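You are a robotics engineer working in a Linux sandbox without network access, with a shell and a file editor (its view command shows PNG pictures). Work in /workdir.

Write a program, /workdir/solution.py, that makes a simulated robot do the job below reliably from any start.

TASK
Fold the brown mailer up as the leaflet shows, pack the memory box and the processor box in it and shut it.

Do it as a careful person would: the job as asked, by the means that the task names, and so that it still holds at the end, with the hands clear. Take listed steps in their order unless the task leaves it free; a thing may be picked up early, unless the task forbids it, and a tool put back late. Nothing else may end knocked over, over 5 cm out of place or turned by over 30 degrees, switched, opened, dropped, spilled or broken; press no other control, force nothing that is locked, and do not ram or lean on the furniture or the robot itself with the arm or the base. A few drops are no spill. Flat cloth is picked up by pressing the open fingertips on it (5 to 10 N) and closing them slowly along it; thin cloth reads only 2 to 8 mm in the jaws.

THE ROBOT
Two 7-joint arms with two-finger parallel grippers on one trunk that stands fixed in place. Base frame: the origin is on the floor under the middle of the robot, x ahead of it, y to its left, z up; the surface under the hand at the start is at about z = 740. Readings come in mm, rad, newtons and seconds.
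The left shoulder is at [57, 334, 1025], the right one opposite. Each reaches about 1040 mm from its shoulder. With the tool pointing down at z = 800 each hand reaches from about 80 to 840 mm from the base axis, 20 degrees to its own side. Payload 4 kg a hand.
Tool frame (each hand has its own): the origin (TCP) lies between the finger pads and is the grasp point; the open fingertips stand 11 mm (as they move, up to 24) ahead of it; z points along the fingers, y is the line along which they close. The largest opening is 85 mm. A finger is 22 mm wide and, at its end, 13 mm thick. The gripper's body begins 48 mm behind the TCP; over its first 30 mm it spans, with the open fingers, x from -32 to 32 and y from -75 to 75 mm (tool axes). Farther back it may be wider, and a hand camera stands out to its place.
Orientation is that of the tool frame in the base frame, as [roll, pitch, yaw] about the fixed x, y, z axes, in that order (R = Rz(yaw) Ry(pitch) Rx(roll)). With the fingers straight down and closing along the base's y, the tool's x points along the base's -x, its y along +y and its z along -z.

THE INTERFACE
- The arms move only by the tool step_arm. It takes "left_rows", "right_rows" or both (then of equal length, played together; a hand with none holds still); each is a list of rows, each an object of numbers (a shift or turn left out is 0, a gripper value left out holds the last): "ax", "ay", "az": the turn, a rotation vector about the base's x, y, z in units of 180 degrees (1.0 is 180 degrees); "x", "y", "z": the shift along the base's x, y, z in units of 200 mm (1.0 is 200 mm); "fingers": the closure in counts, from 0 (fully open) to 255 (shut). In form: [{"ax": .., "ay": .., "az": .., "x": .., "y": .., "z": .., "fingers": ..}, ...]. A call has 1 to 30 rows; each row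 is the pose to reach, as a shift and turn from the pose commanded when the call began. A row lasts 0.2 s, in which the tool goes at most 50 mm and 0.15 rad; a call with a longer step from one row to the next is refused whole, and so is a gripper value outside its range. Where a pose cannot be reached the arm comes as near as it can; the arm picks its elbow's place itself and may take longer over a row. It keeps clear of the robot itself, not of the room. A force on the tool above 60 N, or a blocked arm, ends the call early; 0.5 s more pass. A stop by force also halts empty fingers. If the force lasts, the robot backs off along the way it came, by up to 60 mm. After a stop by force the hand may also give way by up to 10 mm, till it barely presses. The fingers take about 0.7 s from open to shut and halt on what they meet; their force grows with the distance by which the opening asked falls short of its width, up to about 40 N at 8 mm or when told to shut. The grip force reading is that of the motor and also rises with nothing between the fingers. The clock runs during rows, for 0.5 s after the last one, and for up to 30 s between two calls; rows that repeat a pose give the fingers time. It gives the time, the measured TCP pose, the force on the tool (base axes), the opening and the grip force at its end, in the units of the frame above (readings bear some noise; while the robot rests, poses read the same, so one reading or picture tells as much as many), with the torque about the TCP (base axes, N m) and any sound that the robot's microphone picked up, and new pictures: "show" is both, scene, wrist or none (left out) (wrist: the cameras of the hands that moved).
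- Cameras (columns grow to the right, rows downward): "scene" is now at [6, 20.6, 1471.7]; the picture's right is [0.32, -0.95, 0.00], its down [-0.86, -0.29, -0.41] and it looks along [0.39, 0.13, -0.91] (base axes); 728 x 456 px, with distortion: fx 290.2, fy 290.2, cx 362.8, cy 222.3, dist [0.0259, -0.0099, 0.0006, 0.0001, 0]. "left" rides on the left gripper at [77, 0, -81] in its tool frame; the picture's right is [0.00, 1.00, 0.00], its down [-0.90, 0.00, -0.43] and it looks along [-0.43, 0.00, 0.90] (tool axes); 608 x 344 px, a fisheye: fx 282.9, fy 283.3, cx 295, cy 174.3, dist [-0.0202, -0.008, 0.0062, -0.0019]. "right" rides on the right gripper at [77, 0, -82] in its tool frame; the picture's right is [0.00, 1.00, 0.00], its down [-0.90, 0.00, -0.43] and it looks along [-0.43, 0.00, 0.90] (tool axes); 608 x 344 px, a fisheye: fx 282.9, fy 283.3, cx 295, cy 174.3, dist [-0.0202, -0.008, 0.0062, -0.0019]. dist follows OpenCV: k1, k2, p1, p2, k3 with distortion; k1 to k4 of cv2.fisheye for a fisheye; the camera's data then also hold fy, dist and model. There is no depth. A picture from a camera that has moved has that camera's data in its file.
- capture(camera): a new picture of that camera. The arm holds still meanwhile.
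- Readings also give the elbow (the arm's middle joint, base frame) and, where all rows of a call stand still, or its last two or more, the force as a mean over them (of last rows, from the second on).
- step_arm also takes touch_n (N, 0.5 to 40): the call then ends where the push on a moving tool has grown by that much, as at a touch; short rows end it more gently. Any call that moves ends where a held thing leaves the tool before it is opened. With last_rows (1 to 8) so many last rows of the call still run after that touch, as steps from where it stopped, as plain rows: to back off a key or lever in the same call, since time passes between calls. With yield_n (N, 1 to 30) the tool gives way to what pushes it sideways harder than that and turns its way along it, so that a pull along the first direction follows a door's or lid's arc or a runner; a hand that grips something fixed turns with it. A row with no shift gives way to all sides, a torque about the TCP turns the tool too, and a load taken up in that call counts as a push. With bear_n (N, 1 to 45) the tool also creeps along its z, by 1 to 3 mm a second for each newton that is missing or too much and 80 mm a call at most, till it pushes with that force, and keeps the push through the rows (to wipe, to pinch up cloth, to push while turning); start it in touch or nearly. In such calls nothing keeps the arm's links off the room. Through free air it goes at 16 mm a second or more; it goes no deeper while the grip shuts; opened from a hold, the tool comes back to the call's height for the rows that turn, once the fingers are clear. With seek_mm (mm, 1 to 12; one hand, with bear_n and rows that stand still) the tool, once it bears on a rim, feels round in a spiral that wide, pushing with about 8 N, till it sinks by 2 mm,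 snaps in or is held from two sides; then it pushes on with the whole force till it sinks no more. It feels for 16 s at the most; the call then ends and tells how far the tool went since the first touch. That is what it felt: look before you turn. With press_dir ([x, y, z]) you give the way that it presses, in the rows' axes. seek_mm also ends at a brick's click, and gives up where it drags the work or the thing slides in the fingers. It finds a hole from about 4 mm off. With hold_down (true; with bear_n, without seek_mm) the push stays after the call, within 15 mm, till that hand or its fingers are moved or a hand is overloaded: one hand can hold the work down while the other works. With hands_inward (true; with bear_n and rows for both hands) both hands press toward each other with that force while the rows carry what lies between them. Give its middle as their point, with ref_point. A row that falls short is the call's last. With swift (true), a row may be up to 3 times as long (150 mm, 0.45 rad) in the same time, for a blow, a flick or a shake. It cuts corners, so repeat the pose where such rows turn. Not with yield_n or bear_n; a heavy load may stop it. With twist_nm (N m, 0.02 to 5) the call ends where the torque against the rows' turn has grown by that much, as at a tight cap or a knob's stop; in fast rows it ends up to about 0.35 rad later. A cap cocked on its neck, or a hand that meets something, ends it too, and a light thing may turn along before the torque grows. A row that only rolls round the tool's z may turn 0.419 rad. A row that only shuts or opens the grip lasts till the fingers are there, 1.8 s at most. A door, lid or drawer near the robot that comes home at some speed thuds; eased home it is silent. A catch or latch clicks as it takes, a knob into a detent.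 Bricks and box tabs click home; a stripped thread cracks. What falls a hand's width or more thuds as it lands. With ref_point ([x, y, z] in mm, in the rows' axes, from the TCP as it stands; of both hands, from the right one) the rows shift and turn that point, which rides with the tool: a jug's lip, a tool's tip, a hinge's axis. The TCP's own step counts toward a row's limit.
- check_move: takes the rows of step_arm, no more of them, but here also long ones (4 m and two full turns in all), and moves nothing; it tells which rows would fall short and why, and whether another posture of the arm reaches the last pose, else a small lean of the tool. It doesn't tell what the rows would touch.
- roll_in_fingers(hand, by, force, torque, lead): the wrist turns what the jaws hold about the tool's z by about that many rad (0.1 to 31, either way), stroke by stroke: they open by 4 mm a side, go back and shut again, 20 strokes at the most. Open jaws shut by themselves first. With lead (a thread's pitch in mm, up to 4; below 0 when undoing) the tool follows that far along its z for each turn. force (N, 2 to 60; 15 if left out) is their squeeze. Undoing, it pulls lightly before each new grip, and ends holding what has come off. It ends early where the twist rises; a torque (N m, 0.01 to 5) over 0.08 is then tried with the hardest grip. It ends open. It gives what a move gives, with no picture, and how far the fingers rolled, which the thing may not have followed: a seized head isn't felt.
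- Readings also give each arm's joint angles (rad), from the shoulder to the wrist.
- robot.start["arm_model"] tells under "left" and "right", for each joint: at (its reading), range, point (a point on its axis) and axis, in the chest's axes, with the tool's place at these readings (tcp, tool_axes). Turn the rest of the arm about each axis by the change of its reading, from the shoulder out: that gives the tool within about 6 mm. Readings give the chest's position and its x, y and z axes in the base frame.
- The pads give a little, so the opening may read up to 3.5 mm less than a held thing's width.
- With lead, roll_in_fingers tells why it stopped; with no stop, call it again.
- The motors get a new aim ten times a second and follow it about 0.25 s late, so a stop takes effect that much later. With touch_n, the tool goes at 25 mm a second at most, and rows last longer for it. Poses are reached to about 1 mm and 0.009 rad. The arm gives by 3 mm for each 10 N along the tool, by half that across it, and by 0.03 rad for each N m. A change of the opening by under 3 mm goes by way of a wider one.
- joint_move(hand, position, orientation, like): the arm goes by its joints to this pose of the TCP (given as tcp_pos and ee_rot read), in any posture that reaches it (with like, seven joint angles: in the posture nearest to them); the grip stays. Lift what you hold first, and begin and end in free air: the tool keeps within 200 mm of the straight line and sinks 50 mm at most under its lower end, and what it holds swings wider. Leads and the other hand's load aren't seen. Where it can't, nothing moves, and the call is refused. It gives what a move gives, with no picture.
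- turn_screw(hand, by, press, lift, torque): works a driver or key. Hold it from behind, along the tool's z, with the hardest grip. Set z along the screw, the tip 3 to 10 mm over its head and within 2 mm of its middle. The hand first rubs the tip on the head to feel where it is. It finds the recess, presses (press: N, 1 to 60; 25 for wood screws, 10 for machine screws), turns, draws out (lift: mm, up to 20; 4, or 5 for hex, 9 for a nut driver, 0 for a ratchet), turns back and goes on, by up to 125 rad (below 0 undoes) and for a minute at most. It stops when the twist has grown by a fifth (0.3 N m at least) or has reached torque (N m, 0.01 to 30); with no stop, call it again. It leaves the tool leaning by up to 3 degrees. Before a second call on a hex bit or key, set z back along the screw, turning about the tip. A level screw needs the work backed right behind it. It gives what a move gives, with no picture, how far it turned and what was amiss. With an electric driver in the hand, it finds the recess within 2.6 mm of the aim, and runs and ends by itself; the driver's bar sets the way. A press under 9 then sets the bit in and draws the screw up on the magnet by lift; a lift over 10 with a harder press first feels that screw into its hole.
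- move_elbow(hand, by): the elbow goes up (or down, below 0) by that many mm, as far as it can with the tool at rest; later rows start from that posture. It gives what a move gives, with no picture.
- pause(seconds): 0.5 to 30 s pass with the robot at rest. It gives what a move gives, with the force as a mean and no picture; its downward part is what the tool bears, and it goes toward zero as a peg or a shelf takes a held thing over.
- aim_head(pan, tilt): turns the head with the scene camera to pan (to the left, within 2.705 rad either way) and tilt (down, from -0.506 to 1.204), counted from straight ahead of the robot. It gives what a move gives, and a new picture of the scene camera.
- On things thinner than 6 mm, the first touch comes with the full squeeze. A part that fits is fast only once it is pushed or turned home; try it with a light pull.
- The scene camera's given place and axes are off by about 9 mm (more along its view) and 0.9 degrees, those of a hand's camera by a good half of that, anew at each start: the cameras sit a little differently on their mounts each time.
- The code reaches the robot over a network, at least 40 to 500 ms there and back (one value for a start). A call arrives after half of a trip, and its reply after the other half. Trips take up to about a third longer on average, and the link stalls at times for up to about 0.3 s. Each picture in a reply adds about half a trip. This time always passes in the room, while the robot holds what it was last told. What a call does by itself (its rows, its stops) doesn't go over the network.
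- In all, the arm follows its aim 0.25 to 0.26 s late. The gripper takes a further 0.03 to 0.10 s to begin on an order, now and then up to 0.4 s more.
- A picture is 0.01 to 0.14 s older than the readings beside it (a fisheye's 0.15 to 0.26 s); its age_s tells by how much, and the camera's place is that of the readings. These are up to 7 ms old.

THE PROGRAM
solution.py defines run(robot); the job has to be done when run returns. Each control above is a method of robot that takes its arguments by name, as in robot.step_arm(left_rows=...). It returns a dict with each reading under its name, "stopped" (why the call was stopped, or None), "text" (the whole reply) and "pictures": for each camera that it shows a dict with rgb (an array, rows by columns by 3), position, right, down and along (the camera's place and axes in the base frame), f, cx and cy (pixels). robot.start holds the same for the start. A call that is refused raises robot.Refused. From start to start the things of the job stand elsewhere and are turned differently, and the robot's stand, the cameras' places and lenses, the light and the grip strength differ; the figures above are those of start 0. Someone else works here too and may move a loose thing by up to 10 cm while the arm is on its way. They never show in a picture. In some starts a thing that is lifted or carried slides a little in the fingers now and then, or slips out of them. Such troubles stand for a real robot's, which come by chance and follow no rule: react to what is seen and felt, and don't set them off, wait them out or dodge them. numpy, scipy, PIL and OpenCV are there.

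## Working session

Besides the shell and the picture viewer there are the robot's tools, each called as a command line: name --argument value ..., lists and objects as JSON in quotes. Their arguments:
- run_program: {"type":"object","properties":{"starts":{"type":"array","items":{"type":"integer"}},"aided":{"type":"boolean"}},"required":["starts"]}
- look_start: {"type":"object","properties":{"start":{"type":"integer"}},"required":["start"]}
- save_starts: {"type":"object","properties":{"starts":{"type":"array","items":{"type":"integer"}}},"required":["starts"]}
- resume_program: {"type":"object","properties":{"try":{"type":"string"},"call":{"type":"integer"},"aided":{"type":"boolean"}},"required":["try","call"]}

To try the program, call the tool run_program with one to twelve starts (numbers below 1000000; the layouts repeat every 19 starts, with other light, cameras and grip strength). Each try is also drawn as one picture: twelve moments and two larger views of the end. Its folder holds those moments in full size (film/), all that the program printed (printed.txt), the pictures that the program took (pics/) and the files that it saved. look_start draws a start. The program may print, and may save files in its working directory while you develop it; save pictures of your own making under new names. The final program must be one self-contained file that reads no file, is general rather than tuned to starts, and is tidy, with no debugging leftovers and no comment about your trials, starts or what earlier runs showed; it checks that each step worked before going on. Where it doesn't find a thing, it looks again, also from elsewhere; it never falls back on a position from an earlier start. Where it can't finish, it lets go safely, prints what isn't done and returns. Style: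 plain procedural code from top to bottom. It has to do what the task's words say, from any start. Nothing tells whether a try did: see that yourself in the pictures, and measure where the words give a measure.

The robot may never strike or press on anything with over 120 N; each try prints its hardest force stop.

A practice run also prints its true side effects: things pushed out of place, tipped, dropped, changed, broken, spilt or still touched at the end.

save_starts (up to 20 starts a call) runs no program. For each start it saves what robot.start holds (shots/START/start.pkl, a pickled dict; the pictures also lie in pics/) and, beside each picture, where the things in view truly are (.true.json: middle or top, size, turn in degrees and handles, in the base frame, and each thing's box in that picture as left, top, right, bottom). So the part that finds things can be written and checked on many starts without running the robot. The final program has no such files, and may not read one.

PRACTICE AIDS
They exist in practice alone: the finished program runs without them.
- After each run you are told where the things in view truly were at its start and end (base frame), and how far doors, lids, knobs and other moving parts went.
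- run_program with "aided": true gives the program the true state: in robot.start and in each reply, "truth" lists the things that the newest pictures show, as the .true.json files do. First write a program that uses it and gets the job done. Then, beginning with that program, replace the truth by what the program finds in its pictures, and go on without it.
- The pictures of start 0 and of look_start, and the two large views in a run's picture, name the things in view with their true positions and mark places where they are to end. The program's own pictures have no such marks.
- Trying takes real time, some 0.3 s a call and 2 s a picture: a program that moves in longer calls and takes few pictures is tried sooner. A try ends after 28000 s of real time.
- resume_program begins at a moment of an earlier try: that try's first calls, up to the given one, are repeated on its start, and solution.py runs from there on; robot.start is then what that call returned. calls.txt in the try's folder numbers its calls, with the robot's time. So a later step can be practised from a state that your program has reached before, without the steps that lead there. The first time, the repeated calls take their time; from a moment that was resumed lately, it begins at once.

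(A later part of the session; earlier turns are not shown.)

```bash
cd /workdir; ls runs | tail -15; grep TROUBLE runs/078_*/log.txt; cat dev/m.sh; bash dev/m.sh 078_32 2 'zzzz' 220 | head -120
```

```text
077_start3
077_start4
077_start5
077_start7
077_start8
078_start19
078_start20
078_start21
078_start25
078_start27
078_start28
078_start30
078_start32
078_start34
078_start36
runs/078_start20/log.txt:## [102] TROUBLE the flap could not be raised L[-7.3 -4.1 36.1]  (350,-127,741|-89,0) F=50
runs/078_start27/log.txt:## [112] TROUBLE the flap could not be raised L[-6.1 -5.1 35.9]  (409,-126,741|-93,0) F=51
runs/078_start28/log.txt:## [117] TROUBLE the flap could not be raised L[-7.4 -5.  37.1]  (344,-125,741|-92,0) F=48
runs/078_start30/log.txt:## [107] TROUBLE the flap could not be raised L[-5.5 -2.3 36.5]  (334,-128,741|-90,0) F=53
runs/078_start32/log.txt:## [101] TROUBLE the flap could not be raised L[-5.1 -3.8 35.4]  (346,-128,741|-90,0) F=50
runs/078_start32/log.txt:## [282] TROUBLE the left hand was stopped: stopped in row 5 (left hand): the arm was blocked; the commanded pose is now the measured one L[-0.5 -2.4  4.5] R[-0.   1.4 33.3]  (414,-142,741|-90,0) Lfe=89 Lbe=89 Low=73 Lwt=39 Liw=77 Rfe=90 Rbe=90 Row=90 Rwt=98 Riw=83
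runs/078_start32/log.txt:## [312] TROUBLE the mailer does not look as it should R[11.5 -2.  34.5]  (419,-162,741|-93,0) F=91 B=91 Lid=4 Lwt=50 Liw=49 Rfe=90 Rbe=90 Row=90 Rwt=97 Riw=83
runs/078_start32/log.txt:## [344] TROUBLE the mailer does not look as it should R[11.6 -0.5 34.3]  (421,-178,741|-94,0) F=91 B=91 Lid=4 Lwt=50 Liw=48 Rfe=90 Rbe=90 Row=90 Rwt=97 Riw=83
runs/078_start32/log.txt:## [376] TROUBLE the mailer does not look as it should R[11.5 -1.9 34.9]  (421,-193,741|-94,0) F=91 B=91 Lid=4 Lwt=50 Liw=48 Rfe=90 Rbe=90 Row=90 Rwt=97 Riw=83
runs/078_start36/log.txt:## [112] TROUBLE the flap could not be raised L[-7.4 -4.2 37.9]  (388,-130,741|-88,0) F=50
#!/bin/bash
# m.sh run_start from-stage [exclude pattern] [width]
sed -n "/STAGE $2/,\$p" /workdir/runs/${1/_/_start}/log.txt | grep -E "^## |lick|thud" | grep -vE "${3:- box | spots }" | sed -e 's/  */ /g' -e 's/^## //' -e 's/,74[12]|/|/' -E -e 's/ [LR][fb]e=(8[6-9]|9[01])\b//g' -e 's/ [LR](ow=(89|90|91)|wt=9[4-7]|iw=8[34])\b//g' | cut -c1-${4:-200}
STAGE 2 call 203 time 435.1
[208] arc L[-5.5 -4.4 30.7] R[ 8.2 -1.4 3.7] (414,-129|-90,0) F=80 B=81 Lid=6 Rwt=14 Riw=19
[212] arc L[-4.9 -5.1 29.6] (414,-129|-90,0) F=80 B=81 Lid=6 Row=4 Rwt=14 Riw=43
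[214] raised L[-5.1 -3.8 30. ] (414,-129|-90,0) F=80 B=81 Lid=6 Row=6 Rwt=14 Riw=57
[218] SEEN right 0.85 (415,-129,-90) err(-0,-0,-0) Riw=22/22
[221] laid L[-4.5 -4. 29.3] (415,-130|-90,0) F=80 B=81 Lid=6 Rfe=95 Rbe=95 Rwt=16 Riw=81
[227] pushed L[-5.5 -3.5 34.5] R[-6.6 -0.1 0.2] (415,-130|-90,1) F=81 B=81 Rwt=52 Riw=127
[230] ledge L[-4.4 -3.8 34.1] R[-2.9 -2.8 11.7] (415,-130|-90,0) F=81 B=81 Rwt=57 Riw=123
[234] squared L[-0.4 -0.5 7.6] R[-2.7 -0.7 7.8] (415,-131|-90,0) F=91 Lfe=80 Lbe=75 Rwt=85 Riw=96
[237] 516.8 step_arm R tip[71.1 -5. 19.3] F[-3.4 -0.1 14.1] g0 heard: click
[238] pressed True L[-0.1 0.3 8.7] R[-3.4 -0.1 14.1] (415,-131|-90,0) F=91 Lfe=80 Lbe=75 Rwt=88 Riw=92
[242] top held True L[ 0. -0.2 7.4] R[ 4.9 1.3 35.4] (415,-131|-90,0) Lfe=79 Lbe=74
[245] SEEN left 0.96 (416,-130,-90) err(1,1,-0)/78
[248] ear over R[ 5.1 0.3 33.6] (415,-130|-90,0) F=91 Lfe=152
[253] ear over R[ 1.2 1.5 36. ] (415,-130|-90,0) B=91 Lbe=156
[259] SEEN left 0.96 (415,-129,-90) err(0,1,-0) F=91/91 B=91/91/91/87
[264] arc L[-4.6 0.2 3. ] R[ 1.8 2. 34.9] (415,-130|-90,0) F=91 B=91 Lid=5 Lwt=14 Liw=21
[268] arc R[ 2.6 1.1 34.4] (415,-130|-90,0) F=91 B=91 Lid=5 Lwt=14 Liw=45
[270] raised R[ 2.2 0.5 34.4] (415,-130|-90,0) F=91 Lbe=93 Low=6 Lwt=13 Liw=56
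[274] SEEN left 0.96 (415,-130,-90) err(0,-0,-0) Liw=22/26
[277] laid R[ 9.9 -0.6 33.6] (414,-148|-90,0) Lbe=93 Low=69 Lwt=106 Liw=-4
[280] pushed L[26.5 -2.7 33.1] R[-0.3 1.6 33. ] (414,-143|-90,0) Low=76 Lwt=15 Liw=102
[282] TROUBLE the left hand was stopped: stopped in row 5 (left hand): the arm was blocked; the commanded pose is now the measured one L[-0.5 -2.4 4.5] R[-0. 1.4 33.3] (414,-142|-90,0) Low=73 Lwt=39 Liw=77 Rwt=98
[288] SEEN left 0.64 (415,-145,-90) err(1,-1,0) Low=0/39 Lwt=5/50 Liw=22/49 Rfe=81/90 Rbe=82/90
[293] SEEN left 0.62 (414,-144,-90) err(0,-0,-0) Lwt=5/50 Liw=22/49 Rfe=80/90 Rbe=81/90
[296] ear over L[-23.2 -0.7 1.8] R[13.8 0.6 35.1] (417,-164|-91,0) F=91 Lfe=102 Lbe=102 Lwt=50 Liw=49
[301] ear over L[-17.3 -0.6 4.5] R[12.4 -0.2 34.7] (419,-165|-93,0) Lfe=95 Lbe=95 Lwt=50 Liw=49
[307] SEEN left 0.59 (415,-165,-94) err(-5,-0,-1) F=102/91 B=86/91/87/87 Lwt=5/50 Liw=22/49 Rfe=79/90 Rbe=82/90
[309] SEEN left 0.30 (420,-238,-89) err(-0,-74,4) F=89/91 B=78/91/87 Lbe=-28/-28 Lwt=7/50 Liw=23/49 Rfe=79/90 Rbe=82/90
[311] SEEN left 0.31 (419,-234,-90) err(-0,-71,3) F=90/91 B=78/91/87 Lbe=-28/-28 Lwt=10/50 Liw=26/49 Rfe=79/90 Rbe=82/90
[312] TROUBLE the mailer does not look as it should R[11.5 -2. 34.5] (419,-162|-93,0) F=91 B=91 Lid=4 Lwt=50 Liw=49
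[318] SEEN left 0.24 (415,-223,-90) err(-1,-64,1) Low=0/52 Lwt=13/50 Liw=29/49 Rfe=79/90
[320] SEEN left 0.74 (415,-160,-90) err(-1,-1,1) Low=0/52 Liw=29/49 Rfe=77/90
[325] SEEN left 0.62 (416,-159,-90) err(-0,-1,1) Lwt=13/50 Liw=29/49 Rfe=77/90 Rbe=80/91
[328] ear over L[-22.1 -1.9 1.5] R[12.4 -0.6 33.9] (417,-179|-91,0) F=91 Lfe=106 Lbe=106 Lwt=50 Liw=49
[333] ear over L[-16.3 -1.9 2.2] R[12.3 0.8 34.3] (420,-180|-93,0) Lfe=94 Lbe=95 Lwt=50 Liw=49
[339] SEEN left 0.59 (416,-180,-94) err(-5,-0,0) F=102/91 B=86/91/87/87 Lwt=13/50 Liw=29/48 Rfe=75/90 Rbe=81/90
[341] SEEN left 0.33 (418,-240,-91) err(-3,-61,3) F=92/91 B=81/91/87 Lbe=-28/-28 Lwt=16/50 Liw=32/48 Rfe=75/90 Rbe=81/90
[343] SEEN left 0.31 (419,-237,-91) err(-2,-59,3) F=91/91 B=78/91/87 Lbe=-28/-28 Lwt=17/50 Liw=33/48 Rfe=75/90 Rbe=81/90
[344] TROUBLE the mailer does not look as it should R[11.6 -0.5 34.3] (421,-178|-94,0) F=91 B=91 Lid=4 Lwt=50 Liw=48
[350] SEEN left 0.24 (416,-231,-91) err(-1,-56,0) Low=0/52 Lwt=20/50 Liw=36/48
[352] SEEN left 0.72 (415,-176,-91) err(-2,-1,0) Low=0/52 Lwt=20/50 Liw=36/48
[357] SEEN left 0.62 (416,-175,-91) err(-1,-1,0) Lwt=20/50 Liw=36/48 Rfe=77/90 Rbe=79/90
[360] ear over L[-22.1 -0.5 2.4] R[11.4 0.3 33.8] (417,-195|-91,0) F=91 Lfe=103 Lbe=103 Lwt=50 Liw=48
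[365] ear over L[-17.5 -1.2 2.2] R[11.9 0.8 34.9] (420,-196|-93,0) Lfe=95 Lbe=95 Lwt=50 Liw=48
[371] SEEN left 0.53 (419,-194,-93) err(-2,2,1) F=94/91 B=86/91/87/87 Lwt=20/50 Liw=36/48 Rfe=77/90 Rbe=79/90
[373] SEEN left 0.39 (418,-240,-92) err(-3,-45,2) F=91/91 B=80/91 Lid=15/4/87 Lbe=-23/-23 Lwt=26/50 Liw=41/48 Rfe=77/90 Rbe=79/90
[375] SEEN left 0.46 (417,-228,-92) err(-4,-34,2) F=93/91 B=80/91 Lid=16/4/87 Lbe=-3/-3 Lwt=32/50 Rfe=77/90 Rbe=79/90
[376] TROUBLE the mailer does not look as it should R[11.5 -1.9 34.9] (421,-193|-94,0) F=91 B=91 Lid=4 Lwt=50 Liw=48
[382] SEEN left 0.69 (417,-190,-91) err(-1,-1,1) Low=0/52 Lwt=32/50 Rfe=76/90 Rbe=79/90
[387] SEEN left 0.63 (417,-190,-91) err(-1,-1,1) Lwt=32/50 Rfe=77/90 Rbe=79/90
[390] ear over L[-22.3 -1.1 1.6] R[11.5 1.6 35. ] (419,-210|-92,0) F=91 Lfe=103 Lbe=103 Lwt=50 Liw=48
[395] ear over L[-16.9 -1.7 1.7] R[12.5 -0.1 35.9] (422,-212|-94,0) F=91 Lfe=94 Lbe=94 Lwt=50 Liw=48
[401] SEEN left 0.48 (417,-210,-95) err(-5,1,0) F=97/91 B=87/91/87/87 Lwt=32/50 Rfe=76/90 Rbe=80/90
[403] SEEN left 0.50 (420,-237,-93) err(-2,-27,1) F=92/91 B=83/91 Lid=12/5/87 Lbe=-3/-3 Lwt=37/50 Rfe=76/90 Rbe=80/90
[405] SEEN left 0.50 (420,-236,-92) err(-2,-27,2) F=92/91 B=82/91 Lid=13/5/87 Lbe=-2/-2 Lwt=38/50 Rfe=76/90 Rbe=80/90
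```

```bash
cd /workdir; cat src/4_fold.py
```

```text
# ---------------------------------------------------------------- turning the blank

SPOTS = [(175, 0), (-175, 0), (114, 0), (-114, 0), (100, -78), (-100, -78), (100, 78), (-100, 78),
         (45, -76), (-45, -76), (50, 170), (-50, 170), (0, 228), (0, 150), (0, -20)]


def place_about(pivot, yaw):
    return np.r_[(pivot - yawed(yaw) @ PIVOT)[:2], yaw]


def stroke_places(target):
    """Places for one stroke: the blank first slides to the target, then turns by 75 degrees at most.

    The stroke goes a little too far, since the fingers give and creep."""
    start, end = to_base(PIVOT), to_base(PIVOT, target)
    end = end + 3.5 * (end - start) / max(length(end - start), 3.5)
    rest = wrap(target[2] - now.place[2])
    rest = 1.25 * rest + 2 * np.sign(rest) if abs(rest) > 3 else 0
    by = rest / np.ceil(max(abs(rest), 1) / 75)
    slide = [place_about(start + (end - start) * t, now.place[2])
             for t in np.linspace(0, 1, int(length(end - start) / 12) + 2)]
    return slide + [place_about(end, now.place[2] + by * t) for t in np.linspace(0, 1, int(abs(by) / 4) + 2)[1:]]


def on_spot(hand, spot, place, w):
    return at((*spot, w), yawed(-place[2]) @ leaning(0, -24 * SIDE[hand], V * SIDE[hand]), HEEL, SHUT, place)


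def spots_for(places, spots):
    """The two spots that keep the hands farthest apart, within reach and over the table during a stroke."""
    tracks = np.array([to_base([(u, v, 0) for u, v in spots], place) for place in places])
    good = (tracks[:, :, 0].min(0) > now.back - 385) & (tracks[:, :, 0].max(0) < now.back - 65)
    left, right = (good & [all(265 < length(wrist(hand, on_spot(hand, spot, place, 0))) < 705 for place in places)
                           for spot in spots] for hand in HANDS)
    apart = (tracks[:, :, None, 1] - tracks[:, None, :, 1]).min(0) * (left[:, None] & right[None, :])
    if apart.max() < 120:
        raise Trouble('the blank lies where the hands cannot draw it')
    return {hand: spots[k] for hand, k in zip(HANDS, np.unravel_index(np.argmax(apart), apart.shape))}


def drag_blank(target, choice):
    """One stroke with both fingertips pressed on the blank."""
    places = stroke_places(target)
    spots = spots_for(places, choice)
    mark('spots', spots, places[-1])  #dev
    play({hand: over(hand, on_spot(hand, spots[hand], places[0], 8), 90) for hand in HANDS})
    depth = dict.fromkeys(HANDS, -1.0)
    for _ in range(4):
        play({hand: route(hand, [on_spot(hand, spots[hand], places[0], depth[hand])], 3) for hand in HANDS})
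        if all(7 < force(hand)[2] < 16 for hand in HANDS):
            break
        depth = {hand: depth[hand] - 0.3 * (11 - force(hand)[2]) for hand in HANDS}
    play({hand: [on_spot(hand, spots[hand], place, depth[hand]) for place in places + places[-1:]] for hand in HANDS})
    play({hand: route(hand, [on_spot(hand, spots[hand], places[-1], 10),
                             at((0, -110 * SIDE[hand], 130), leaning(0, -24 * SIDE[hand], V * SIDE[hand]), HEEL, SHUT,
                                (*to_base((*spots[hand], 0), places[-1])[:2], 0))]) for hand in HANDS})
    now.place = places[-1]


def leaflet_foot(picture):
    """How far ahead the table is clear behind the place for folding."""
    cells = grid((500, -205), (900, -65), 2, now.table)
    pixels = project(picture, cells)
    clear = (sample(picture['warmth'], pixels) < 0.21) | (sample(outline_mask(picture, model(now.place, now.angles)[0]), pixels) > 0)
    clear = cv2.morphologyEx(np.uint8(clear), cv2.MORPH_OPEN, np.ones((3, 7)))
    return float(np.median((clear * cells[..., 0]).max(0)))


def feel_table():
    """Measures the table's height by a touch on the blank."""
    come_down('right', at((0, 0, 26), outward('right', 0), fingers=SHUT), 90)
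    touched = move('right', [at((0, 0, -15), outward('right', 0))], 4, 0, touch_n=2)
    height = fingertip('right')[2] - 2
    move('right', [at((0, 0, 120), outward('right', 0))], 45, 0)
    mark('table', height)  #dev
    if not touched or height > 10:
        raise Trouble('the table is not where it was expected')
    now.table += height


def lay_out():
    """Brings the blank to the place for folding, with its lid away from the robot."""
    now.back = leaflet_foot(find_blank())
    target = vec(np.clip(now.back - 306, 324, 470), -125, -90)
    mark('target', now.back, target)  #dev
    clear_the_way(target)
    for _ in range(12):
        off = to_base(PIVOT) - to_base(PIVOT, target)
        if abs(wrap(now.place[2] - target[2])) < 4 and abs(off[0]) < 5 and abs(off[1]) < 12:
            now.place[2] = wrap(now.place[2])
            return
        drag_blank(target, SPOTS)
        find_blank()
    raise Trouble('the blank could not be drawn into place')


# ---------------------------------------------------------------- walls

SET_TIME = 9           # seconds for which a crease is held over, so that it springs back less


def aside(hand, out=150, w=130, lean=42):
    """Takes a hand to where its camera sees the whole mailer."""
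    come_down(hand, at((SIDE[hand] * out, -15, w), outward(hand, lean), fingers=SHUT), 100)


def watch(hand, expected=None, out=150):
    aside(hand, out)
    look(hand, expected)


def steady(hand, point, lean, newtons):
    """Holds the mailer down with one hand, and makes sure with the other that it lies where it did."""
    for _ in range(3):
        before = now.place
        hold(hand, point, lean, newtons, 100)
        watch(OTHER[hand])
        if length(now.place[:2] - before[:2]) < 8:
            return
    raise Trouble('the mailer does not stay in its place')


def raise_edge(hand, edge, inward, width, reach, angle, lean=0):
    """Presses the fingertip against the edge of a panel that lies at a low angle and draws it up by friction,
    then gets a lower hold and pushes the panel over, till the finger is reach mm short of the crease."""
    tool = leaning(lean, 0, inward if inward[0] else -V)
    face = (NOSE if tool[:, 0] @ inward > 0 else HEEL) + 7.5 * np.sign(lean) * np.sign(-tool[2, 1]) * V
    come_down(hand, at(edge - 5 * inward + 4 * UP, tool, face, SHUT), 90)
    if move(hand, [shifted(hand, -8 * UP)], 2, 0, touch_n=2):
        expect(fingertip(hand, face)[2] < 2.5, 'the %s hand met something beside the mailer' % hand)
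    else:
        move(hand, [at(edge - 5 * inward, tool, face)])
    start = now.aim[hand]
    for first, last in [(0, 30), (8, 54)] if angle < 10 else [(min(angle, 35), 56)]:
        arc = first + (last - first) * np.linspace(0, 1, 10) ** 1.5
        step = (10 + width * (1 - cos(first))) * inward
        for _ in range(6):
            move(hand, [shifted(hand, step)], 3, 3)
            push = -force(hand) @ inward
            push -= 0.7 * max(force(hand)[2], 0) * (push < 5)
            if 5.5 < push < 11:
                break
            step = np.clip((8 - push) * 0.65, -5, 5) * inward
        expect((fingertip(hand, face) - edge) @ inward < 12 + width * (1 - cos(first + 15)),
               'the %s hand missed the edge of the card' % hand)
        pressed = to_mailer(now.aim[hand][0] + now.aim[hand][1] @ face)
        move(hand, [at(pressed + width * (UP * (sin(a) - sin(arc[0])) - inward * (cos(a) - cos(arc[0]))), tool, face)
                    for a in arc[1:]], rest=0)
        mark('arc')  #dev
        if first == 0:
            move(hand, [raised(start, 24), start], 9, 1)
    move(hand, [at(edge + (width - reach) * inward + 27 * UP, tool, face)], 5, 1, touch_n=11)
    mark('raised')  #dev
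    move(hand, [at(edge - 10 * inward + 40 * UP, tool, face), at(edge - 10 * inward + 80 * UP, tool, face)], 20, 0)


def raise_front_wall():
    steady('right', (25, 20, 2), 40, 37)
    raise_edge('left', vec(-30, -106.7, 0), V, 55.6, -5, now.angles['front'])
    watch('left', {'front': 48})
    expect(now.angles['front'] > 35, 'the front wall could not be raised')


def raise_flap():
    aside('right')
    steady('left', (-25, 20, 2), 40, 37)
    raise_edge('right', vec(10, 258, 0), -V, 51.3, -8, now.angles['flap'], 10)
    watch('right', {'flap': 50})
    expect(now.angles['flap'] > 42, 'the flap could not be raised')


def flap_pinched(wall, fingers=None):
    """Where the fingers hold the upright flap when the lid and the back wall stand at an angle."""
    reach = 155.6 + min(1.5, wall / 40)
    return at((10, 51.1 + reach * cos(wall), 9 + reach * sin(wall)), leaning(0, 0, -U), fingers=fingers)


def fold_back_wall():
    """Carries the flap over the mailer, which takes the lid and the back wall along."""
    steady('left', (-134, -2, 2), 38, 39)
    come_down('right', flap_pinched(0, closure(80)), 90)
    grip('right', SHUT)
    expect(gap('right') > 1, 'the flap could not be gripped')
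    move('right', [flap_pinched(wall) for wall in list(range(10, 151, 10)) + [156, 161]], 20)
    mark('back over')  #dev
    wait(SET_TIME)
    move('right', [flap_pinched(wall) for wall in (150, 135, 120, 105, 94, 88)], 20)
    grip('right', closure(34))
    move('right', [shifted('right', 10 * UP), shifted('right', 75 * UP)], 30, 0)
    move('right', [at((150, 20, 220), outward('right', 30), fingers=SHUT)], 45, 0)
    watch('right', {'back': 83, 'lid': 6, 'flap': -17, 'left back ear': -6, 'right back ear': -6})
    expect(now.angles['back'] > 70, 'the back wall did not stay up')


def make_room():
    """Slides the mailer away from the robot, into the room that the lid has left."""
    if now.place[0] < 390:
        let_up('left')
        drag_blank(vec(435, *now.place[1:]), SPOTS[:2])
        watch('right')


def fold_front_wall():
    hold_for_side('left')
    tool = leaning(0, 0, -V)
    come_down('left', at((-30, -115, 28), tool, fingers=SHUT), 100)
    move('left', [at((-30, v, w), tool) for v, w in ((-80, 34), (-62, 40), (-42, 41), (-28, 32), (-24, 24), (-23, 21))])
    mark('front over')  #dev
    wait(SET_TIME)
    move('left', [at((-30, v, w), tool) for v, w in ((-24, 24), (-28, 32), (-42, 41), (-70, 42), (-85, 90))], 15, 0)
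    watch('left', {'front': 89, 'left front ear': -11, 'right front ear': -11})
    expect(now.angles['front'] > 70, 'the front wall did not stay up')


def hold_for_side(hand):
    """Holds the mailer down with the other hand, so that this one can work on its own side."""
    if OTHER[hand] not in now.holding:
        if hand == 'right':
            steady('left', (-24, -8, 2), 28, 30)
        elif now.angles['right outer'] > 45:
            steady('right', (64, -8, 55), 76, 35)
        else:
            steady('right', (132, 0, 2), 38, 39)


def fold_ears(hand):
    side = SIDE[hand]
    hold_for_side(hand)
    for end in (-1, 1):
        def spot(u, inside):
            swing = 20 * np.clip((20 - inside) / 45, 0, 1) * (end < 0)
            return at((side * u, end * (52 - inside), 15),
                      leaning(side * 62 * cos(swing), 62 * sin(swing), -vec(side * cos(swing), sin(swing), 0)), fingers=SHUT)

        if end < 0:
            come_down(hand, spot(122, -42), 75)
        else:
            move(hand, [spot(145, 28), spot(145, -32), spot(122, -34)], 30, 0)
        move(hand, [spot(*p) for p in ((122, -15), (118, 5), (106, 21), (90, 29), (76, 30), (62, 26))])
        mark('ear over')  #dev
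        wait(SET_TIME)
        move(hand, [spot(90, 29), spot(130, 29)], 20, 0)
    move(hand, [at((side * 175, 0, 70), outward(hand, 50))], 30, 0)
    ears = hand + ' front ear', hand + ' back ear'
    watch(hand, {'front': 83, 'back': 81, **dict.fromkeys(ears, 87)})
    expect(min(now.angles[ear] for ear in ears) > 55, 'the %s ears did not stay in' % hand)
    now.ears_in.add(hand)


def raise_inner_wall(hand):
    side = SIDE[hand]
    raise_edge(hand, vec(side * 203.3, 0, 0), -side * U, 57, 15, now.angles[hand + ' inner'])
    now.angles[hand + ' top'] = 5
    watch(hand, {hand + ' inner': 27}, 235)
    expect(now.angles[hand + ' inner'] + now.angles[hand + ' top'] > 22, 'the %s side could not be raised' % hand)


def lay_side_wall(hand):
    """Gets under the raised inner wall, stands the side wall up and lays the inner wall over the box.

    A side wall that is half up already is pushed on its outside."""
    def on_arc(radius, a):
        return at((SIDE[hand] * (85.7 + radius * cos(a)), -0.06 * a, 1 + radius * sin(a)),
                  outward(hand, np.interp(a, [35, 85], [40, 20]), -a / 20), NOSE, SHUT)

    laying = [in_box(hand, *spot, HEEL) for spot in ((63, 71, 20), (57, 63, 28), (56, 59, 30))]
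    if now.angles[hand + ' outer'] < 25:
        come_down(hand, on_arc(127.5, 7.9), 60)
        move(hand, [on_arc(78, a) for a in (13, *range(20, 101, 10))] + laying, rest=1)
    else:
        come_down(hand, on_arc(90, 20), 100)
        arc = [on_arc(53, a) for a in range(30, 81, 10)] + [on_arc(60, 84), on_arc(70, 88), on_arc(74, 100)]
        expect(not move(hand, arc + laying, rest=1, touch_n=15), 'the %s side wall did not give way' % hand)
    mark('laid')  #dev


def in_box(hand, out, w, lean=0, corner=TIP):
    return at((SIDE[hand] * out, -6, w), outward(hand, lean, -5), corner)


def roll_side_wall(hand):
    """Rolls the inner wall down inside and pushes it against the ears."""
    move(hand, [in_box(hand, *spot, HEEL) for spot in ((52, 52, 28), (51, 45, 25), (51, 36, 15), (53, 30, 5))], 7)
    move(hand, [in_box(hand, out, 27) for out in (51, 58, 66, 72)], 7)
    mark('pushed')  #dev


def press_side_wall(hand, newtons):
    """Presses on the wall's top with the ledge of the finger, till its tab clicks into the slot."""
    for w in (21, 18, 15, 11, 7, 3):
        if now.clicked:
            return
        move(hand, [in_box(hand, 72, w)], 3)
        if force(hand)[2] > newtons:
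            return
    expect(now.clicked or force(hand)[2] > 5, 'the %s side wall did not come up' % hand)


def on_ears(w, width):
    return at((-78, 1, w), outward('left', 80), vec(-11, 0, tip_reach(width)), closure(width))


def square_walls():
    """Draws the front and back walls upright by their left ears, with jaws that close as they press on them."""
    come_down('left', on_ears(62, 46), 90)
    play({'left': [on_ears(57, 46), on_ears(54, 46)] + [on_ears(53 - 0.7 * k - 0.02 * k * k, 46 - 3.1 * k)
                                                        for k in (*range(15), 14, 14)]})
    mark('squared')  #dev


def fold_side_wall(hand):
    hold_for_side(hand)
    if now.angles[hand + ' outer'] < 25:
        if hand not in now.ears_in:
            fold_ears(hand)
        if now.angles[hand + ' inner'] + now.angles[hand + ' top'] < 22:
            raise_inner_wall(hand)
    now.ears_in.clear()
    now.clicked = False
    lay_side_wall(hand)
    if hand == 'right':
        let_up('left', 90)
        hold('left', (-130, -12, 2), 35, 35)
    roll_side_wall(hand)
    for attempt in range(6):
        if hand == 'right' and attempt % 3 == 0:
            press_side_wall(hand, 10)
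            mark('ledge')  #dev
            square_walls()
        press_side_wall(hand, 20 + 3 * attempt)
        mark('pressed', now.clicked)  #dev
        if now.clicked:
            break
    move(hand, [in_box(hand, 70, 27), in_box(hand, 55, 40), in_box(hand, 55, 100)], 15)
    hold(hand, (SIDE[hand] * 64, -8, 55), 76, 35, 100)
    mark('top held', now.clicked)  #dev
    if not now.clicked:
        watch(hand, {hand + ' outer': 60, hand + ' top': 40, hand + ' inner': 70}, 235)
        raise Trouble('the %s side wall did not lock' % hand)
    now.angles.update({hand + ' outer': 90, hand + ' top': 95, hand + ' inner': 85})
    watch('left')
```

```bash
cd /workdir; sed -n '/^## \[245\]/,/^## \[290\]/p' runs/078_start32/log.txt | cut -c1-260 | head -70; ls runs/078_start32/pics | tr '\n' ' ' | cut -c1-1500
```

```text
## [245] SEEN left 0.96 (416,-130,-90) err(1,1,-0) Lfe=86/78
[246] 533.5 step_arm L tip[-122.1  -94.4   14.8] F[-0.5 -0.   0.2] g0 
[247] 537.3 step_arm L tip[-62.  -26.3  14. ] F[-0.3  0.9  0.6] g0 
[248]  capture TRUE (415,-130,741|-90,0) F=91 Lfe=152 Lbe=90 Rfe=90 Rbe=90 Row=90 Rwt=97 Riw=83 taken
## [248] ear over R[ 5.1  0.3 33.6]  (415,-130,741|-90,0) F=91 Lfe=152 Lbe=90 Rfe=90 Rbe=90 Row=90 Rwt=97 Riw=83
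[249] 547.5 pause L tip[-62.1 -26.4  14. ] F[-0.8 -0.2  0.7] g0 R tip[58.7 -9.  63.2] F[ 4.2  1.1 37.1] g0 
[250] 549.3 step_arm L tip[-129.9  -23.2   16.2] F[-0.1 -0.6 -0.1] g0 
[251] 551.1 step_arm L tip[-123.7   86.1   15.3] F[-0.5  0.2  0.1] g0 
[252] 555.1 step_arm L tip[-60.8  26.3  15.9] F[-0.3  0.2  0.4] g0 
[253]  capture TRUE (415,-130,741|-90,0) B=91 Lfe=91 Lbe=156 Rfe=90 Rbe=90 Row=90 Rwt=97 Riw=83 taken
## [253] ear over R[ 1.2  1.5 36. ]  (415,-130,741|-90,0) B=91 Lfe=91 Lbe=156 Rfe=90 Rbe=90 Row=90 Rwt=97 Riw=83
[254] 565.4 pause L tip[-60.9  26.4  15.9] F[-0.3  0.7  0.3] g0 R tip[58.2 -9.2 63.1] F[ 1.5  0.5 35.9] g0 
[255] 567.1 step_arm L tip[-131.2   23.    15.5] F[-1.2  0.4 -0.1] g0 
[256] 568.7 step_arm L tip[-173.8    0.1   71.4] F[0.5 0.  0.7] g0 
[257] 570.9 step_arm L tip[-151.8  -15.4  130.2] F[0.4 0.7 0.7] g0 
[258]  capture TRUE (415,-130,741|-90,0) F=91 B=91 Lid=5 Lfe=91 Rfe=90 Rbe=90 Row=90 Rwt=97 Riw=83 taken
[259]  capture TRUE (415,-130,741|-90,0) F=91 B=91 Lid=5 Lfe=91 Rfe=90 Rbe=90 Row=90 Rwt=97 Riw=83 taken
## [259] SEEN left 0.96 (415,-129,-90) err(0,1,-0) F=91/91 B=91/91 Lfe=87/91 Lbe=87/87
[260] 577.2 step_arm L tip[-219.4    0.8    3.5] F[ 0.1  0.2 -0.2] g0 
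[261] 578.8 step_arm L tip[-219.3    0.     0.3] F[-0.7  0.5  0. ] g0 stopped in row 4 (left hand): TOUCH
[262] 581.0 step_arm L tip[-213.9    0.9    0.3] F[-7.8 -0.5  4.4] g0 
[263] 583.6 step_arm L tip[-205.     1.    27.9] F[-4.6  0.2  3. ] g0 
[264]  capture TRUE (415,-130,741|-90,0) F=91 B=91 Lid=5 Lwt=14 Liw=21 Rfe=90 Rbe=90 Row=90 Rwt=97 Riw=83 taken
## [264] arc L[-4.6  0.2  3. ] R[ 1.8  2.  34.9]  (415,-130,741|-90,0) F=91 B=91 Lid=5 Lwt=14 Liw=21 Rfe=90 Rbe=90 Row=90 Rwt=97 Riw=83
[265] 586.2 step_arm L tip[-219.2    0.5    0.7] F[-0.3  0.2 -0.2] g0 
[266] 588.4 step_arm L tip[-213.5    1.     0.3] F[-7.  -0.1  1.9] g0 
[267] 591.0 step_arm L tip[-185.4    0.4   38.1] F[-1.1 -0.4  0.1] g0 
[268]  capture TRUE (415,-130,741|-90,0) F=91 B=91 Lid=5 Lwt=14 Liw=45 Rfe=90 Rbe=90 Row=90 Rwt=97 Riw=83 taken
## [268] arc R[ 2.6  1.1 34.4]  (415,-130,741|-90,0) F=91 B=91 Lid=5 Lwt=14 Liw=45 Rfe=90 Rbe=90 Row=90 Rwt=97 Riw=83
[269] 593.1 step_arm L tip[-172.     0.6   25.7] F[-0.7 -0.3  0.2] g0 
[270]  capture TRUE (415,-130,741|-90,0) F=91 Lfe=91 Lbe=93 Low=6 Lwt=13 Liw=56 Rfe=90 Rbe=90 Row=90 Rwt=97 Riw=83 taken
## [270] raised R[ 2.2  0.5 34.4]  (415,-130,741|-90,0) F=91 Lfe=91 Lbe=93 Low=6 Lwt=13 Liw=56 Rfe=90 Rbe=90 Row=90 Rwt=97 Riw=83
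[271] 595.6 step_arm L tip[-225.1   -1.2   79.6] F[-1.4  0.2 -0.3] g0 
[272] 598.8 step_arm L tip[-234.1  -15.4  129.1] F[ 0.9  0.2 -0.9] g0 
[273]  capture TRUE (415,-130,741|-90,0) F=91 B=91 Lid=5 Tk=-20 Liw=26 Rfe=90 Rbe=90 Row=90 Rwt=97 Riw=83 taken
[274]  capture TRUE (415,-130,741|-90,0) F=91 B=91 Lid=5 Tk=-20 Liw=26 Rfe=90 Rbe=90 Row=90 Rwt=97 Riw=83 taken
## [274] SEEN left 0.96 (415,-130,-90) err(0,-0,-0) Liw=22/26
[275] 602.5 step_arm L tip[-221.2    0.1   11.7] F[ 0.1 -0.5  0.1] g0 
[276] 609.1 step_arm L tip[-45.2  -7.1  64.9] F[-0.1 -0.1  1.8] g0 
[277]  capture TRUE (414,-148,741|-90,0) Lfe=91 Lbe=93 Low=69 Lwt=106 Liw=-4 Rfe=90 Rbe=90 Row=90 Rwt=97 Riw=83 taken
## [277] laid R[ 9.9 -0.6 33.6]  (414,-148,741|-90,0) Lfe=91 Lbe=93 Low=69 Lwt=106 Liw=-4 Rfe=90 Rbe=90 Row=90 Rwt=97 Riw=83
[278] 612.3 step_arm L tip[-37.8  -3.7  54.3] F[-3.9 -6.1 37.8] g0 
[279] 614.7 step_arm L tip[-43.   -3.4  53.6] F[26.5 -2.7 33.1] g0 
[280]  capture TRUE (414,-143,741|-90,0) Lfe=89 Lbe=91 Low=76 Lwt=15 Liw=102 Rfe=90 Rbe=90 Row=90 Rwt=97 Riw=83 taken
## [280] pushed L[26.5 -2.7 33.1] R[-0.3  1.6 33. ]  (414,-143,741|-90,0) Lfe=89 Lbe=91 Low=76 Lwt=15 Liw=102 Rfe=90 Rbe=90 Row=90 Rwt=97 Riw=83
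[281] 617.4 step_arm L tip[-45.   -2.3  55.7] F[-0.5 -2.4  4.5] g0 stopped in row 5 (left hand): the arm was blocked; the commanded pose is now the measured one
[282]  capture TRUE (414,-142,741|-90,0) Lfe=89 Lbe=89 Low=73 Lwt=39 Liw=77 Rfe=90 Rbe=90 Row=90 Rwt=98 Riw=83 taken
## [282] TROUBLE the left hand was stopped: stopped in row 5 (left hand): the arm was blocked; the commanded pose is now the measured one L[-0.5 -2.4  4.5] R[-0.   1.4 33.3]  (414,-142,741|-90,0) Lfe=89 Lbe=89 Low=73 Lwt=39 Liw=77 Rfe=90 Rbe=90 Row=90 Rwt=98 R
[283] 619.8 step_arm L tip[-49.5 -12.7 147.8] F[ 0.5 -0.1 -0.5] g0 
[284] 621.8 step_arm R tip[61.2 -8.1 99.8] F[-0.5 -0.3  0.2] g0 
[285] 624.1 step_arm R tip[144.1  -7.4 148.6] F[ 0.4 -0.6 -0.9] g0 
[286] 627.0 step_arm L tip[-149.6  -15.2  127.1] F[-0.3 -0.4 -1. ] g0 
[287]  capture TRUE (414,-144,741|-90,0) Lfe=89 Lbe=89 Low=39 Lwt=50 Liw=49 Rfe=90 Rbe=90 Row=90 Rwt=97 Riw=84 taken
[288]  capture TRUE (414,-144,741|-90,0) Lfe=89 Lbe=89 Low=39 Lwt=50 Liw=49 Rfe=90 Rbe=90 Row=90 Rwt=97 Riw=84 taken
## [288] SEEN left 0.64 (415,-145,-90) err(1,-1,0) Low=0/39 Lwt=5/50 Liw=22/49 Rfe=81/90 Rbe=82/90
[289] 630.4 step_arm R tip[61.2 -7.4 67.6] F[ 0.2 -0.8 -0.1] g0 
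[290] 632.6 step_arm R tip[60.5 -7.2 63.7] F[ 5.9  1.  35.8] g0 
[291] 634.5 step_arm L tip[-149.5  -15.7  130.6] F[-0.5  0.2 -1.3] g0 
[292]  capture TRUE (414,-144,741|-90,0) F=91 B=91 Lid=4 Lwt=50 Liw=49 Rfe=90 Rbe=90 Row=90 Rwt=97 Riw=83 taken
[293]  capture TRUE (414,-144,741|-90,0) F=91 B=91 Lid=4 Lwt=50 Liw=49 Rfe=90 Rbe=90 Row=90 Rwt=97 Riw=83 taken
## [293] SEEN left 0.62 (414,-144,-90) err(0,-0,-0) Lwt=5/50 Liw=22/49 Rfe=80/90 Rbe=81/90
[294] 638.4 step_arm L tip[-122.6  -94.1   14.9] F[-0.9 -0.3  0. ] g0 
[295] 642.2 step_arm L tip[-71.2 -21.7  13.6] F[-23.2  -0.7   1.8] g0 
[296]  capture TRUE (417,-164,741|-91,0) F=91 Lfe=102 Lbe=102 Low=91 Lwt=50 Liw=49 Rfe=90 Rbe=90 Row=90 Rwt=97 Riw=83 taken
## [296] ear over L[-23.2  -0.7   1.8] R[13.8  0.6 35.1]  (417,-164,741|-91,0) F=91 Lfe=102 Lbe=102 Low=91 Lwt=50 Liw=49 Rfe=90 Rbe=90 Row=90 Rwt=97 Riw=83
[297] 652.4 pause L tip[-70.2 -22.   13.8] F[-20.8  -0.8   2.1] g0 R tip[66.4 -5.9 59.2] F[15.5 -0.6 35.6] g0 
[298] 654.2 step_arm L tip[-130.   -24.4   14.6] F[ 1.1 -0.5 -0.1] g0 
[299] 656.2 step_arm L tip[-120.4   86.5   13.9] F[0.5 0.3 0.3] g0 
[300] 660.1 step_arm L tip[-68.9  28.7  15.3] F[-17.3  -0.6   4.5] g0 
[301]  capture TRUE (419,-165,741|-93,0) Lfe=95 Lbe=95 Low=90 Lwt=50 Liw=49 Rfe=90 Rbe=90 Row=90 Rwt=97 Riw=83 taken
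000_left.json 000_left.png 000_right.json 000_right.png 000_scene.json 000_scene.png 004_scene.json 004_scene.png 005_scene.json 005_scene.png 011_scene.json 011_scene.png 013_left.json 013_left.png 016_left.json 016_left.png 018_left.json 018_left.png 022_right.json 022_right.png 025_right.json 025_right.png 027_right.json 027_right.png 030_scene.json 030_scene.png 031_scene.json 031_scene.png 032_scene.json 032_scene.png 033_scene.json 033_scene.png 034_scene.json 034_scene.png 036_left.json 036_left.png 049_scene.json 049_scene.png 050_scene.json 050_scene.png 051_scene.json 051_scene.png 059_scene.json 059_scene.png 065_scene.json 065_scene.png 071_scene.json 071_scene.png 076_left.json 076_left.png 077_scene.json 077_scene.png 083_scene.json 083_scene.png 087_scene.json 087_scene.png 089_scene.json 089_scene.png 092_left.json 092_left.png 093_scene.json 093_scene.png 100_right.json 100_right.png 101_scene.json 101_scene.png 107_scene.json 107_scene.png 111_scene.json 111_scene.png 113_scene.json 113_scene.png 116_right.json 116_right.png 117_scene.json 117_scene.png 118_scene.json 118_scene.png 123_left.json 123_left.png 124_scene.json 124_scene.png 129_right.json 129_right.png 130_scene.json 130_scene.png 139_scene.json 139_scene.png 141_scene.json 141_scene.png 144_right.json 144_right.png 145_scene.json 145_scene.png 150_right.json 150_right.png 151_scene.json 151_scene.png 157_scene.json 157_scene.png 165_right.json 165_right.png 166_scene.json 166_scene.png 176_righ
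```

```bash
cd /workdir; for r in 19 20 21 25 27 28 30 34 36; do echo == $r; sed -n "/STAGE 2/,/STAGE 3/p" runs/078_start$r/log.txt | grep -E "^## .*(raised|laid|pushed|Liw=[0-9]+/)" | tail -4 | cut -c1-200; done
```

```text
== 19
## [246] raised R[ 1.3  0.7 35.1]  (420,-132,741|-89,0) F=89 Lfe=87 Lbe=93 Low=7 Lwt=14 Liw=55 Rfe=90 Rbe=90 Row=90 Rwt=97 Riw=83
## [250] SEEN left 0.96 (421,-134,-89) err(1,-2,-0) Liw=22/26 Rbe=82/90
## [253] laid R[ 0.8  0.5 34.6]  (420,-132,741|-89,0) Lfe=90 Lbe=93 Low=90 Lwt=17 Liw=82 Rfe=90 Rbe=90 Row=90 Rwt=97 Riw=83
## [256] pushed L[ 5.7  0.  -0.8] R[ 2.1  0.3 34.7]  (420,-132,741|-89,0) F=89 Lfe=90 Lbe=90 Low=91 Lwt=45 Liw=131 Rfe=90 Rbe=90 Row=90 Rwt=97 Riw=83
== 20
## [269] raised R[ 2.7  0.8 35.2]  (415,-132,741|-90,0) F=91 Lfe=92 Lbe=92 Low=6 Lwt=12 Liw=59 Rfe=90 Rbe=90 Row=90 Rwt=97 Riw=83
## [273] SEEN left 0.96 (415,-133,-90) err(-0,-1,-0) Liw=22/28
## [276] laid R[ 2.6 -0.5 35. ]  (415,-132,741|-90,0) Lfe=92 Lbe=92 Low=90 Lwt=13 Liw=84 Rfe=90 Rbe=90 Row=90 Rwt=97 Riw=83
## [279] pushed L[5.5 0.3 0.2] R[ 2.1 -0.5 35.8]  (415,-132,741|-90,0) F=91 Lfe=90 Lbe=90 Low=91 Lwt=44 Liw=131 Rfe=90 Rbe=90 Row=90 Rwt=97 Riw=83
== 21
## [257] raised R[ 3.2  1.  35.3]  (477,-131,741|-94,0) F=91 Lfe=92 Lbe=89 Low=4 Lwt=12 Liw=60 Rfe=90 Rbe=90 Row=90 Rwt=97 Riw=83
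## [261] SEEN left 0.96 (476,-132,-94) err(-1,-1,-0) Liw=23/29
## [264] laid R[ 1.7  0.  34.2]  (477,-131,741|-94,0) Lfe=92 Lbe=89 Low=88 Lwt=11 Liw=87 Rfe=90 Rbe=90 Row=90 Rwt=97 Riw=83
## [267] pushed L[5.4 0.4 0.3] R[ 2.  -0.4 34.6]  (477,-130,741|-94,0) F=91 Lfe=90 Lbe=90 Low=91 Lwt=46 Liw=131 Rfe=90 Rbe=90 Row=90 Rwt=97 Riw=83
== 25
## [261] raised R[ 3.2  2.5 33.8]  (408,-127,741|-94,0) F=85 Lfe=88 Lbe=91 Lwt=12 Liw=59 Rfe=90 Rbe=90 Row=90 Rwt=97 Riw=83
## [265] SEEN left 0.93 (409,-128,-94) err(1,-1,0) Liw=22/28 Rbe=83/90
## [268] laid R[ 2.4  0.8 33. ]  (408,-127,741|-94,0) Lfe=89 Lbe=91 Low=90 Lwt=14 Liw=84 Rfe=90 Rbe=90 Row=90 Rwt=97 Riw=83
## [271] pushed L[5.8 0.1 0.4] R[ 2.6  0.9 33.5]  (408,-127,742|-94,1) F=85 Lfe=90 Lbe=90 Low=91 Lwt=47 Liw=130 Rfe=90 Rbe=90 Row=90 Rwt=97 Riw=83
== 27
## [270] raised R[ 2.2  1.5 33.3]  (411,-131,741|-95,0) F=88 Lfe=90 Lbe=91 Low=5 Lwt=12 Liw=58 Rfe=90 Rbe=90 Row=90 Rwt=97 Riw=83
## [274] SEEN left 0.96 (411,-130,-95) err(0,-0,-0) Liw=22/28
## [277] laid R[ 1.2  0.8 34.8]  (411,-130,741|-95,0) Lfe=90 Lbe=91 Low=88 Lwt=14 Liw=87 Rfe=90 Rbe=90 Row=90 Rwt=97 Riw=83
## [280] pushed L[ 5.7 -0.7 -0.4] R[ 1.6  1.  35.1]  (411,-130,741|-95,0) F=88 Lfe=90 Lbe=90 Low=91 Lwt=48 Liw=130 Rfe=90 Rbe=90 Row=90 Rwt=97 Riw=83
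== 28
## [284] raised R[ 3.2  1.4 34.3]  (413,-130,741|-94,0) F=86 Lfe=90 Lbe=92 Low=5 Lwt=14 Liw=57 Rfe=90 Rbe=90 Row=90 Rwt=97 Riw=83
## [288] SEEN left 0.96 (413,-130,-94) err(0,-0,-0) Liw=22/26
## [291] laid R[ 3.   0.5 34.6]  (413,-130,741|-94,0) Lfe=90 Lbe=92 Low=90 Lwt=15 Liw=82 Rfe=90 Rbe=90 Row=90 Rwt=97 Riw=83
## [294] pushed L[ 5.8 -0.9  0. ] R[ 2.1  0.7 35.5]  (413,-129,741|-94,0) F=86 Lfe=90 Lbe=90 Low=91 Lwt=47 Liw=130 Rfe=90 Rbe=90 Row=90 Rwt=97 Riw=83
== 30
## [279] raised R[ 2.5  0.4 33.5]  (414,-132,741|-91,0) F=85 Lfe=88 Lbe=90 Low=3 Lwt=15 Liw=59 Rfe=90 Rbe=90 Row=90 Rwt=97 Riw=83
## [283] SEEN left 0.93 (415,-132,-91) err(2,0,0) Liw=26/28 Rfe=82/90
## [286] laid R[ 1.7  0.8 33.8]  (413,-132,741|-91,0) Lfe=89 Lbe=90 Low=90 Lwt=15 Liw=85 Rfe=90 Rbe=90 Row=90 Rwt=97 Riw=83
## [289] pushed L[ 5.7 -0.2  0.2] R[ 3.2  0.  34.1]  (413,-131,742|-91,0) F=85 Lfe=90 Lbe=90 Low=91 Lwt=48 Liw=130 Rfe=90 Rbe=90 Row=90 Rwt=97 Riw=83
== 34
## [240] raised R[ 2.  -0.3 34.3]  (447,-123,741|-92,0) F=88 Lfe=91 Lbe=88 Low=3 Lwt=12 Liw=60 Rfe=90 Rbe=90 Row=90 Rwt=97 Riw=83
## [244] SEEN left 0.95 (446,-124,-92) err(-1,-1,0) Liw=22/28 Rfe=82/90 Rbe=81/90
## [247] laid R[ 2.   0.4 34.2]  (447,-123,741|-92,0) Lfe=91 Lbe=89 Low=90 Lwt=12 Liw=83 Rfe=90 Rbe=90 Row=90 Rwt=97 Riw=83
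## [250] pushed L[ 5.4  0.1 -0.8] R[ 2.   0.6 34.5]  (447,-122,741|-92,0) F=88 Lfe=90 Lbe=90 Low=91 Lwt=46 Liw=130 Rfe=90 Rbe=90 Row=90 Rwt=97 Riw=83
== 36
## [279] raised R[ 2.2  0.7 35.4]  (424,-135,741|-91,0) F=86 Lfe=88 Lbe=94 Low=5 Lwt=12 Liw=60 Rfe=90 Rbe=90 Row=90 Rwt=97 Riw=83
## [283] SEEN left 0.96 (425,-136,-91) err(1,-1,-0) Liw=22/28 Rfe=83/90
## [286] laid R[ 3.9  0.1 35.6]  (424,-135,741|-91,0) Lfe=89 Lbe=94 Low=89 Lwt=13 Liw=85 Rfe=90 Rbe=90 Row=90 Rwt=97 Riw=83
## [289] pushed L[5.9 0.1 0.2] R[ 3.  -0.1 35. ]  (424,-134,741|-91,0) F=86 Lfe=90 Lbe=90 Low=91 Lwt=45 Liw=131 Rfe=90 Rbe=90 Row=90 Rwt=97 Riw=83
```

```bash
cd /workdir; python3 dev/p.py 078_32 273 274 277 280 282 288; ls runs/078_start32/pics | grep -E '^(27|28)' | tr '\n' ' '; cat dev/p.py
```

```text
270_scene.json 270_scene.png 275_scene.json 275_scene.png 280_left.json 280_left.png 281_scene.json 281_scene.png 286_scene.json 286_scene.png #!/usr/bin/env python3
"""p.py run_start [-c cols] [-s scale] [-crop l,t,r,b] call numbers: montage of saved shots"""
import sys,glob,pickle
from PIL import Image, ImageDraw
a=sys.argv[1:]; run=None; cols=2; sc=1; crop=None; ims=[]
while a:
    x=a.pop(0)
    if x=='-c': cols=int(a.pop(0))
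    elif x=='-s': sc=float(a.pop(0))
    elif x=='-crop': crop=tuple(int(v) for v in a.pop(0).split(',')) if a[0]!='no' else (a.pop(0) and None)
    elif '_' in x: run='/workdir/runs/'+x.replace('_','_start')
    else:
        d=pickle.load(open(run+'/shot_%03d.pkl'%int(x),'rb'))
        for n,p in d['pictures'].items():
            im=Image.fromarray(p['rgb'])
            if crop and n=='scene': im=im.crop(crop); k=608/im.width; im=im.resize((608,int(im.height*k)),Image.LANCZOS)
            im=im.resize((int(im.width*sc),int(im.height*sc)),Image.LANCZOS); ImageDraw.Draw(im).text((3,3),run[-12:]+' '+x+' '+n,fill=(255,255,0)); ims.append(im)
w=max(i.width for i in ims); h=max(i.height for i in ims); cols=min(cols,len(ims))
M=Image.new('RGB',(w*cols,h*((len(ims)+cols-1)//cols)))
for k,i in enumerate(ims): M.paste(i,((k%cols)*w,(k//cols)*h))
M.save('/workdir/tmp/a.png')
```

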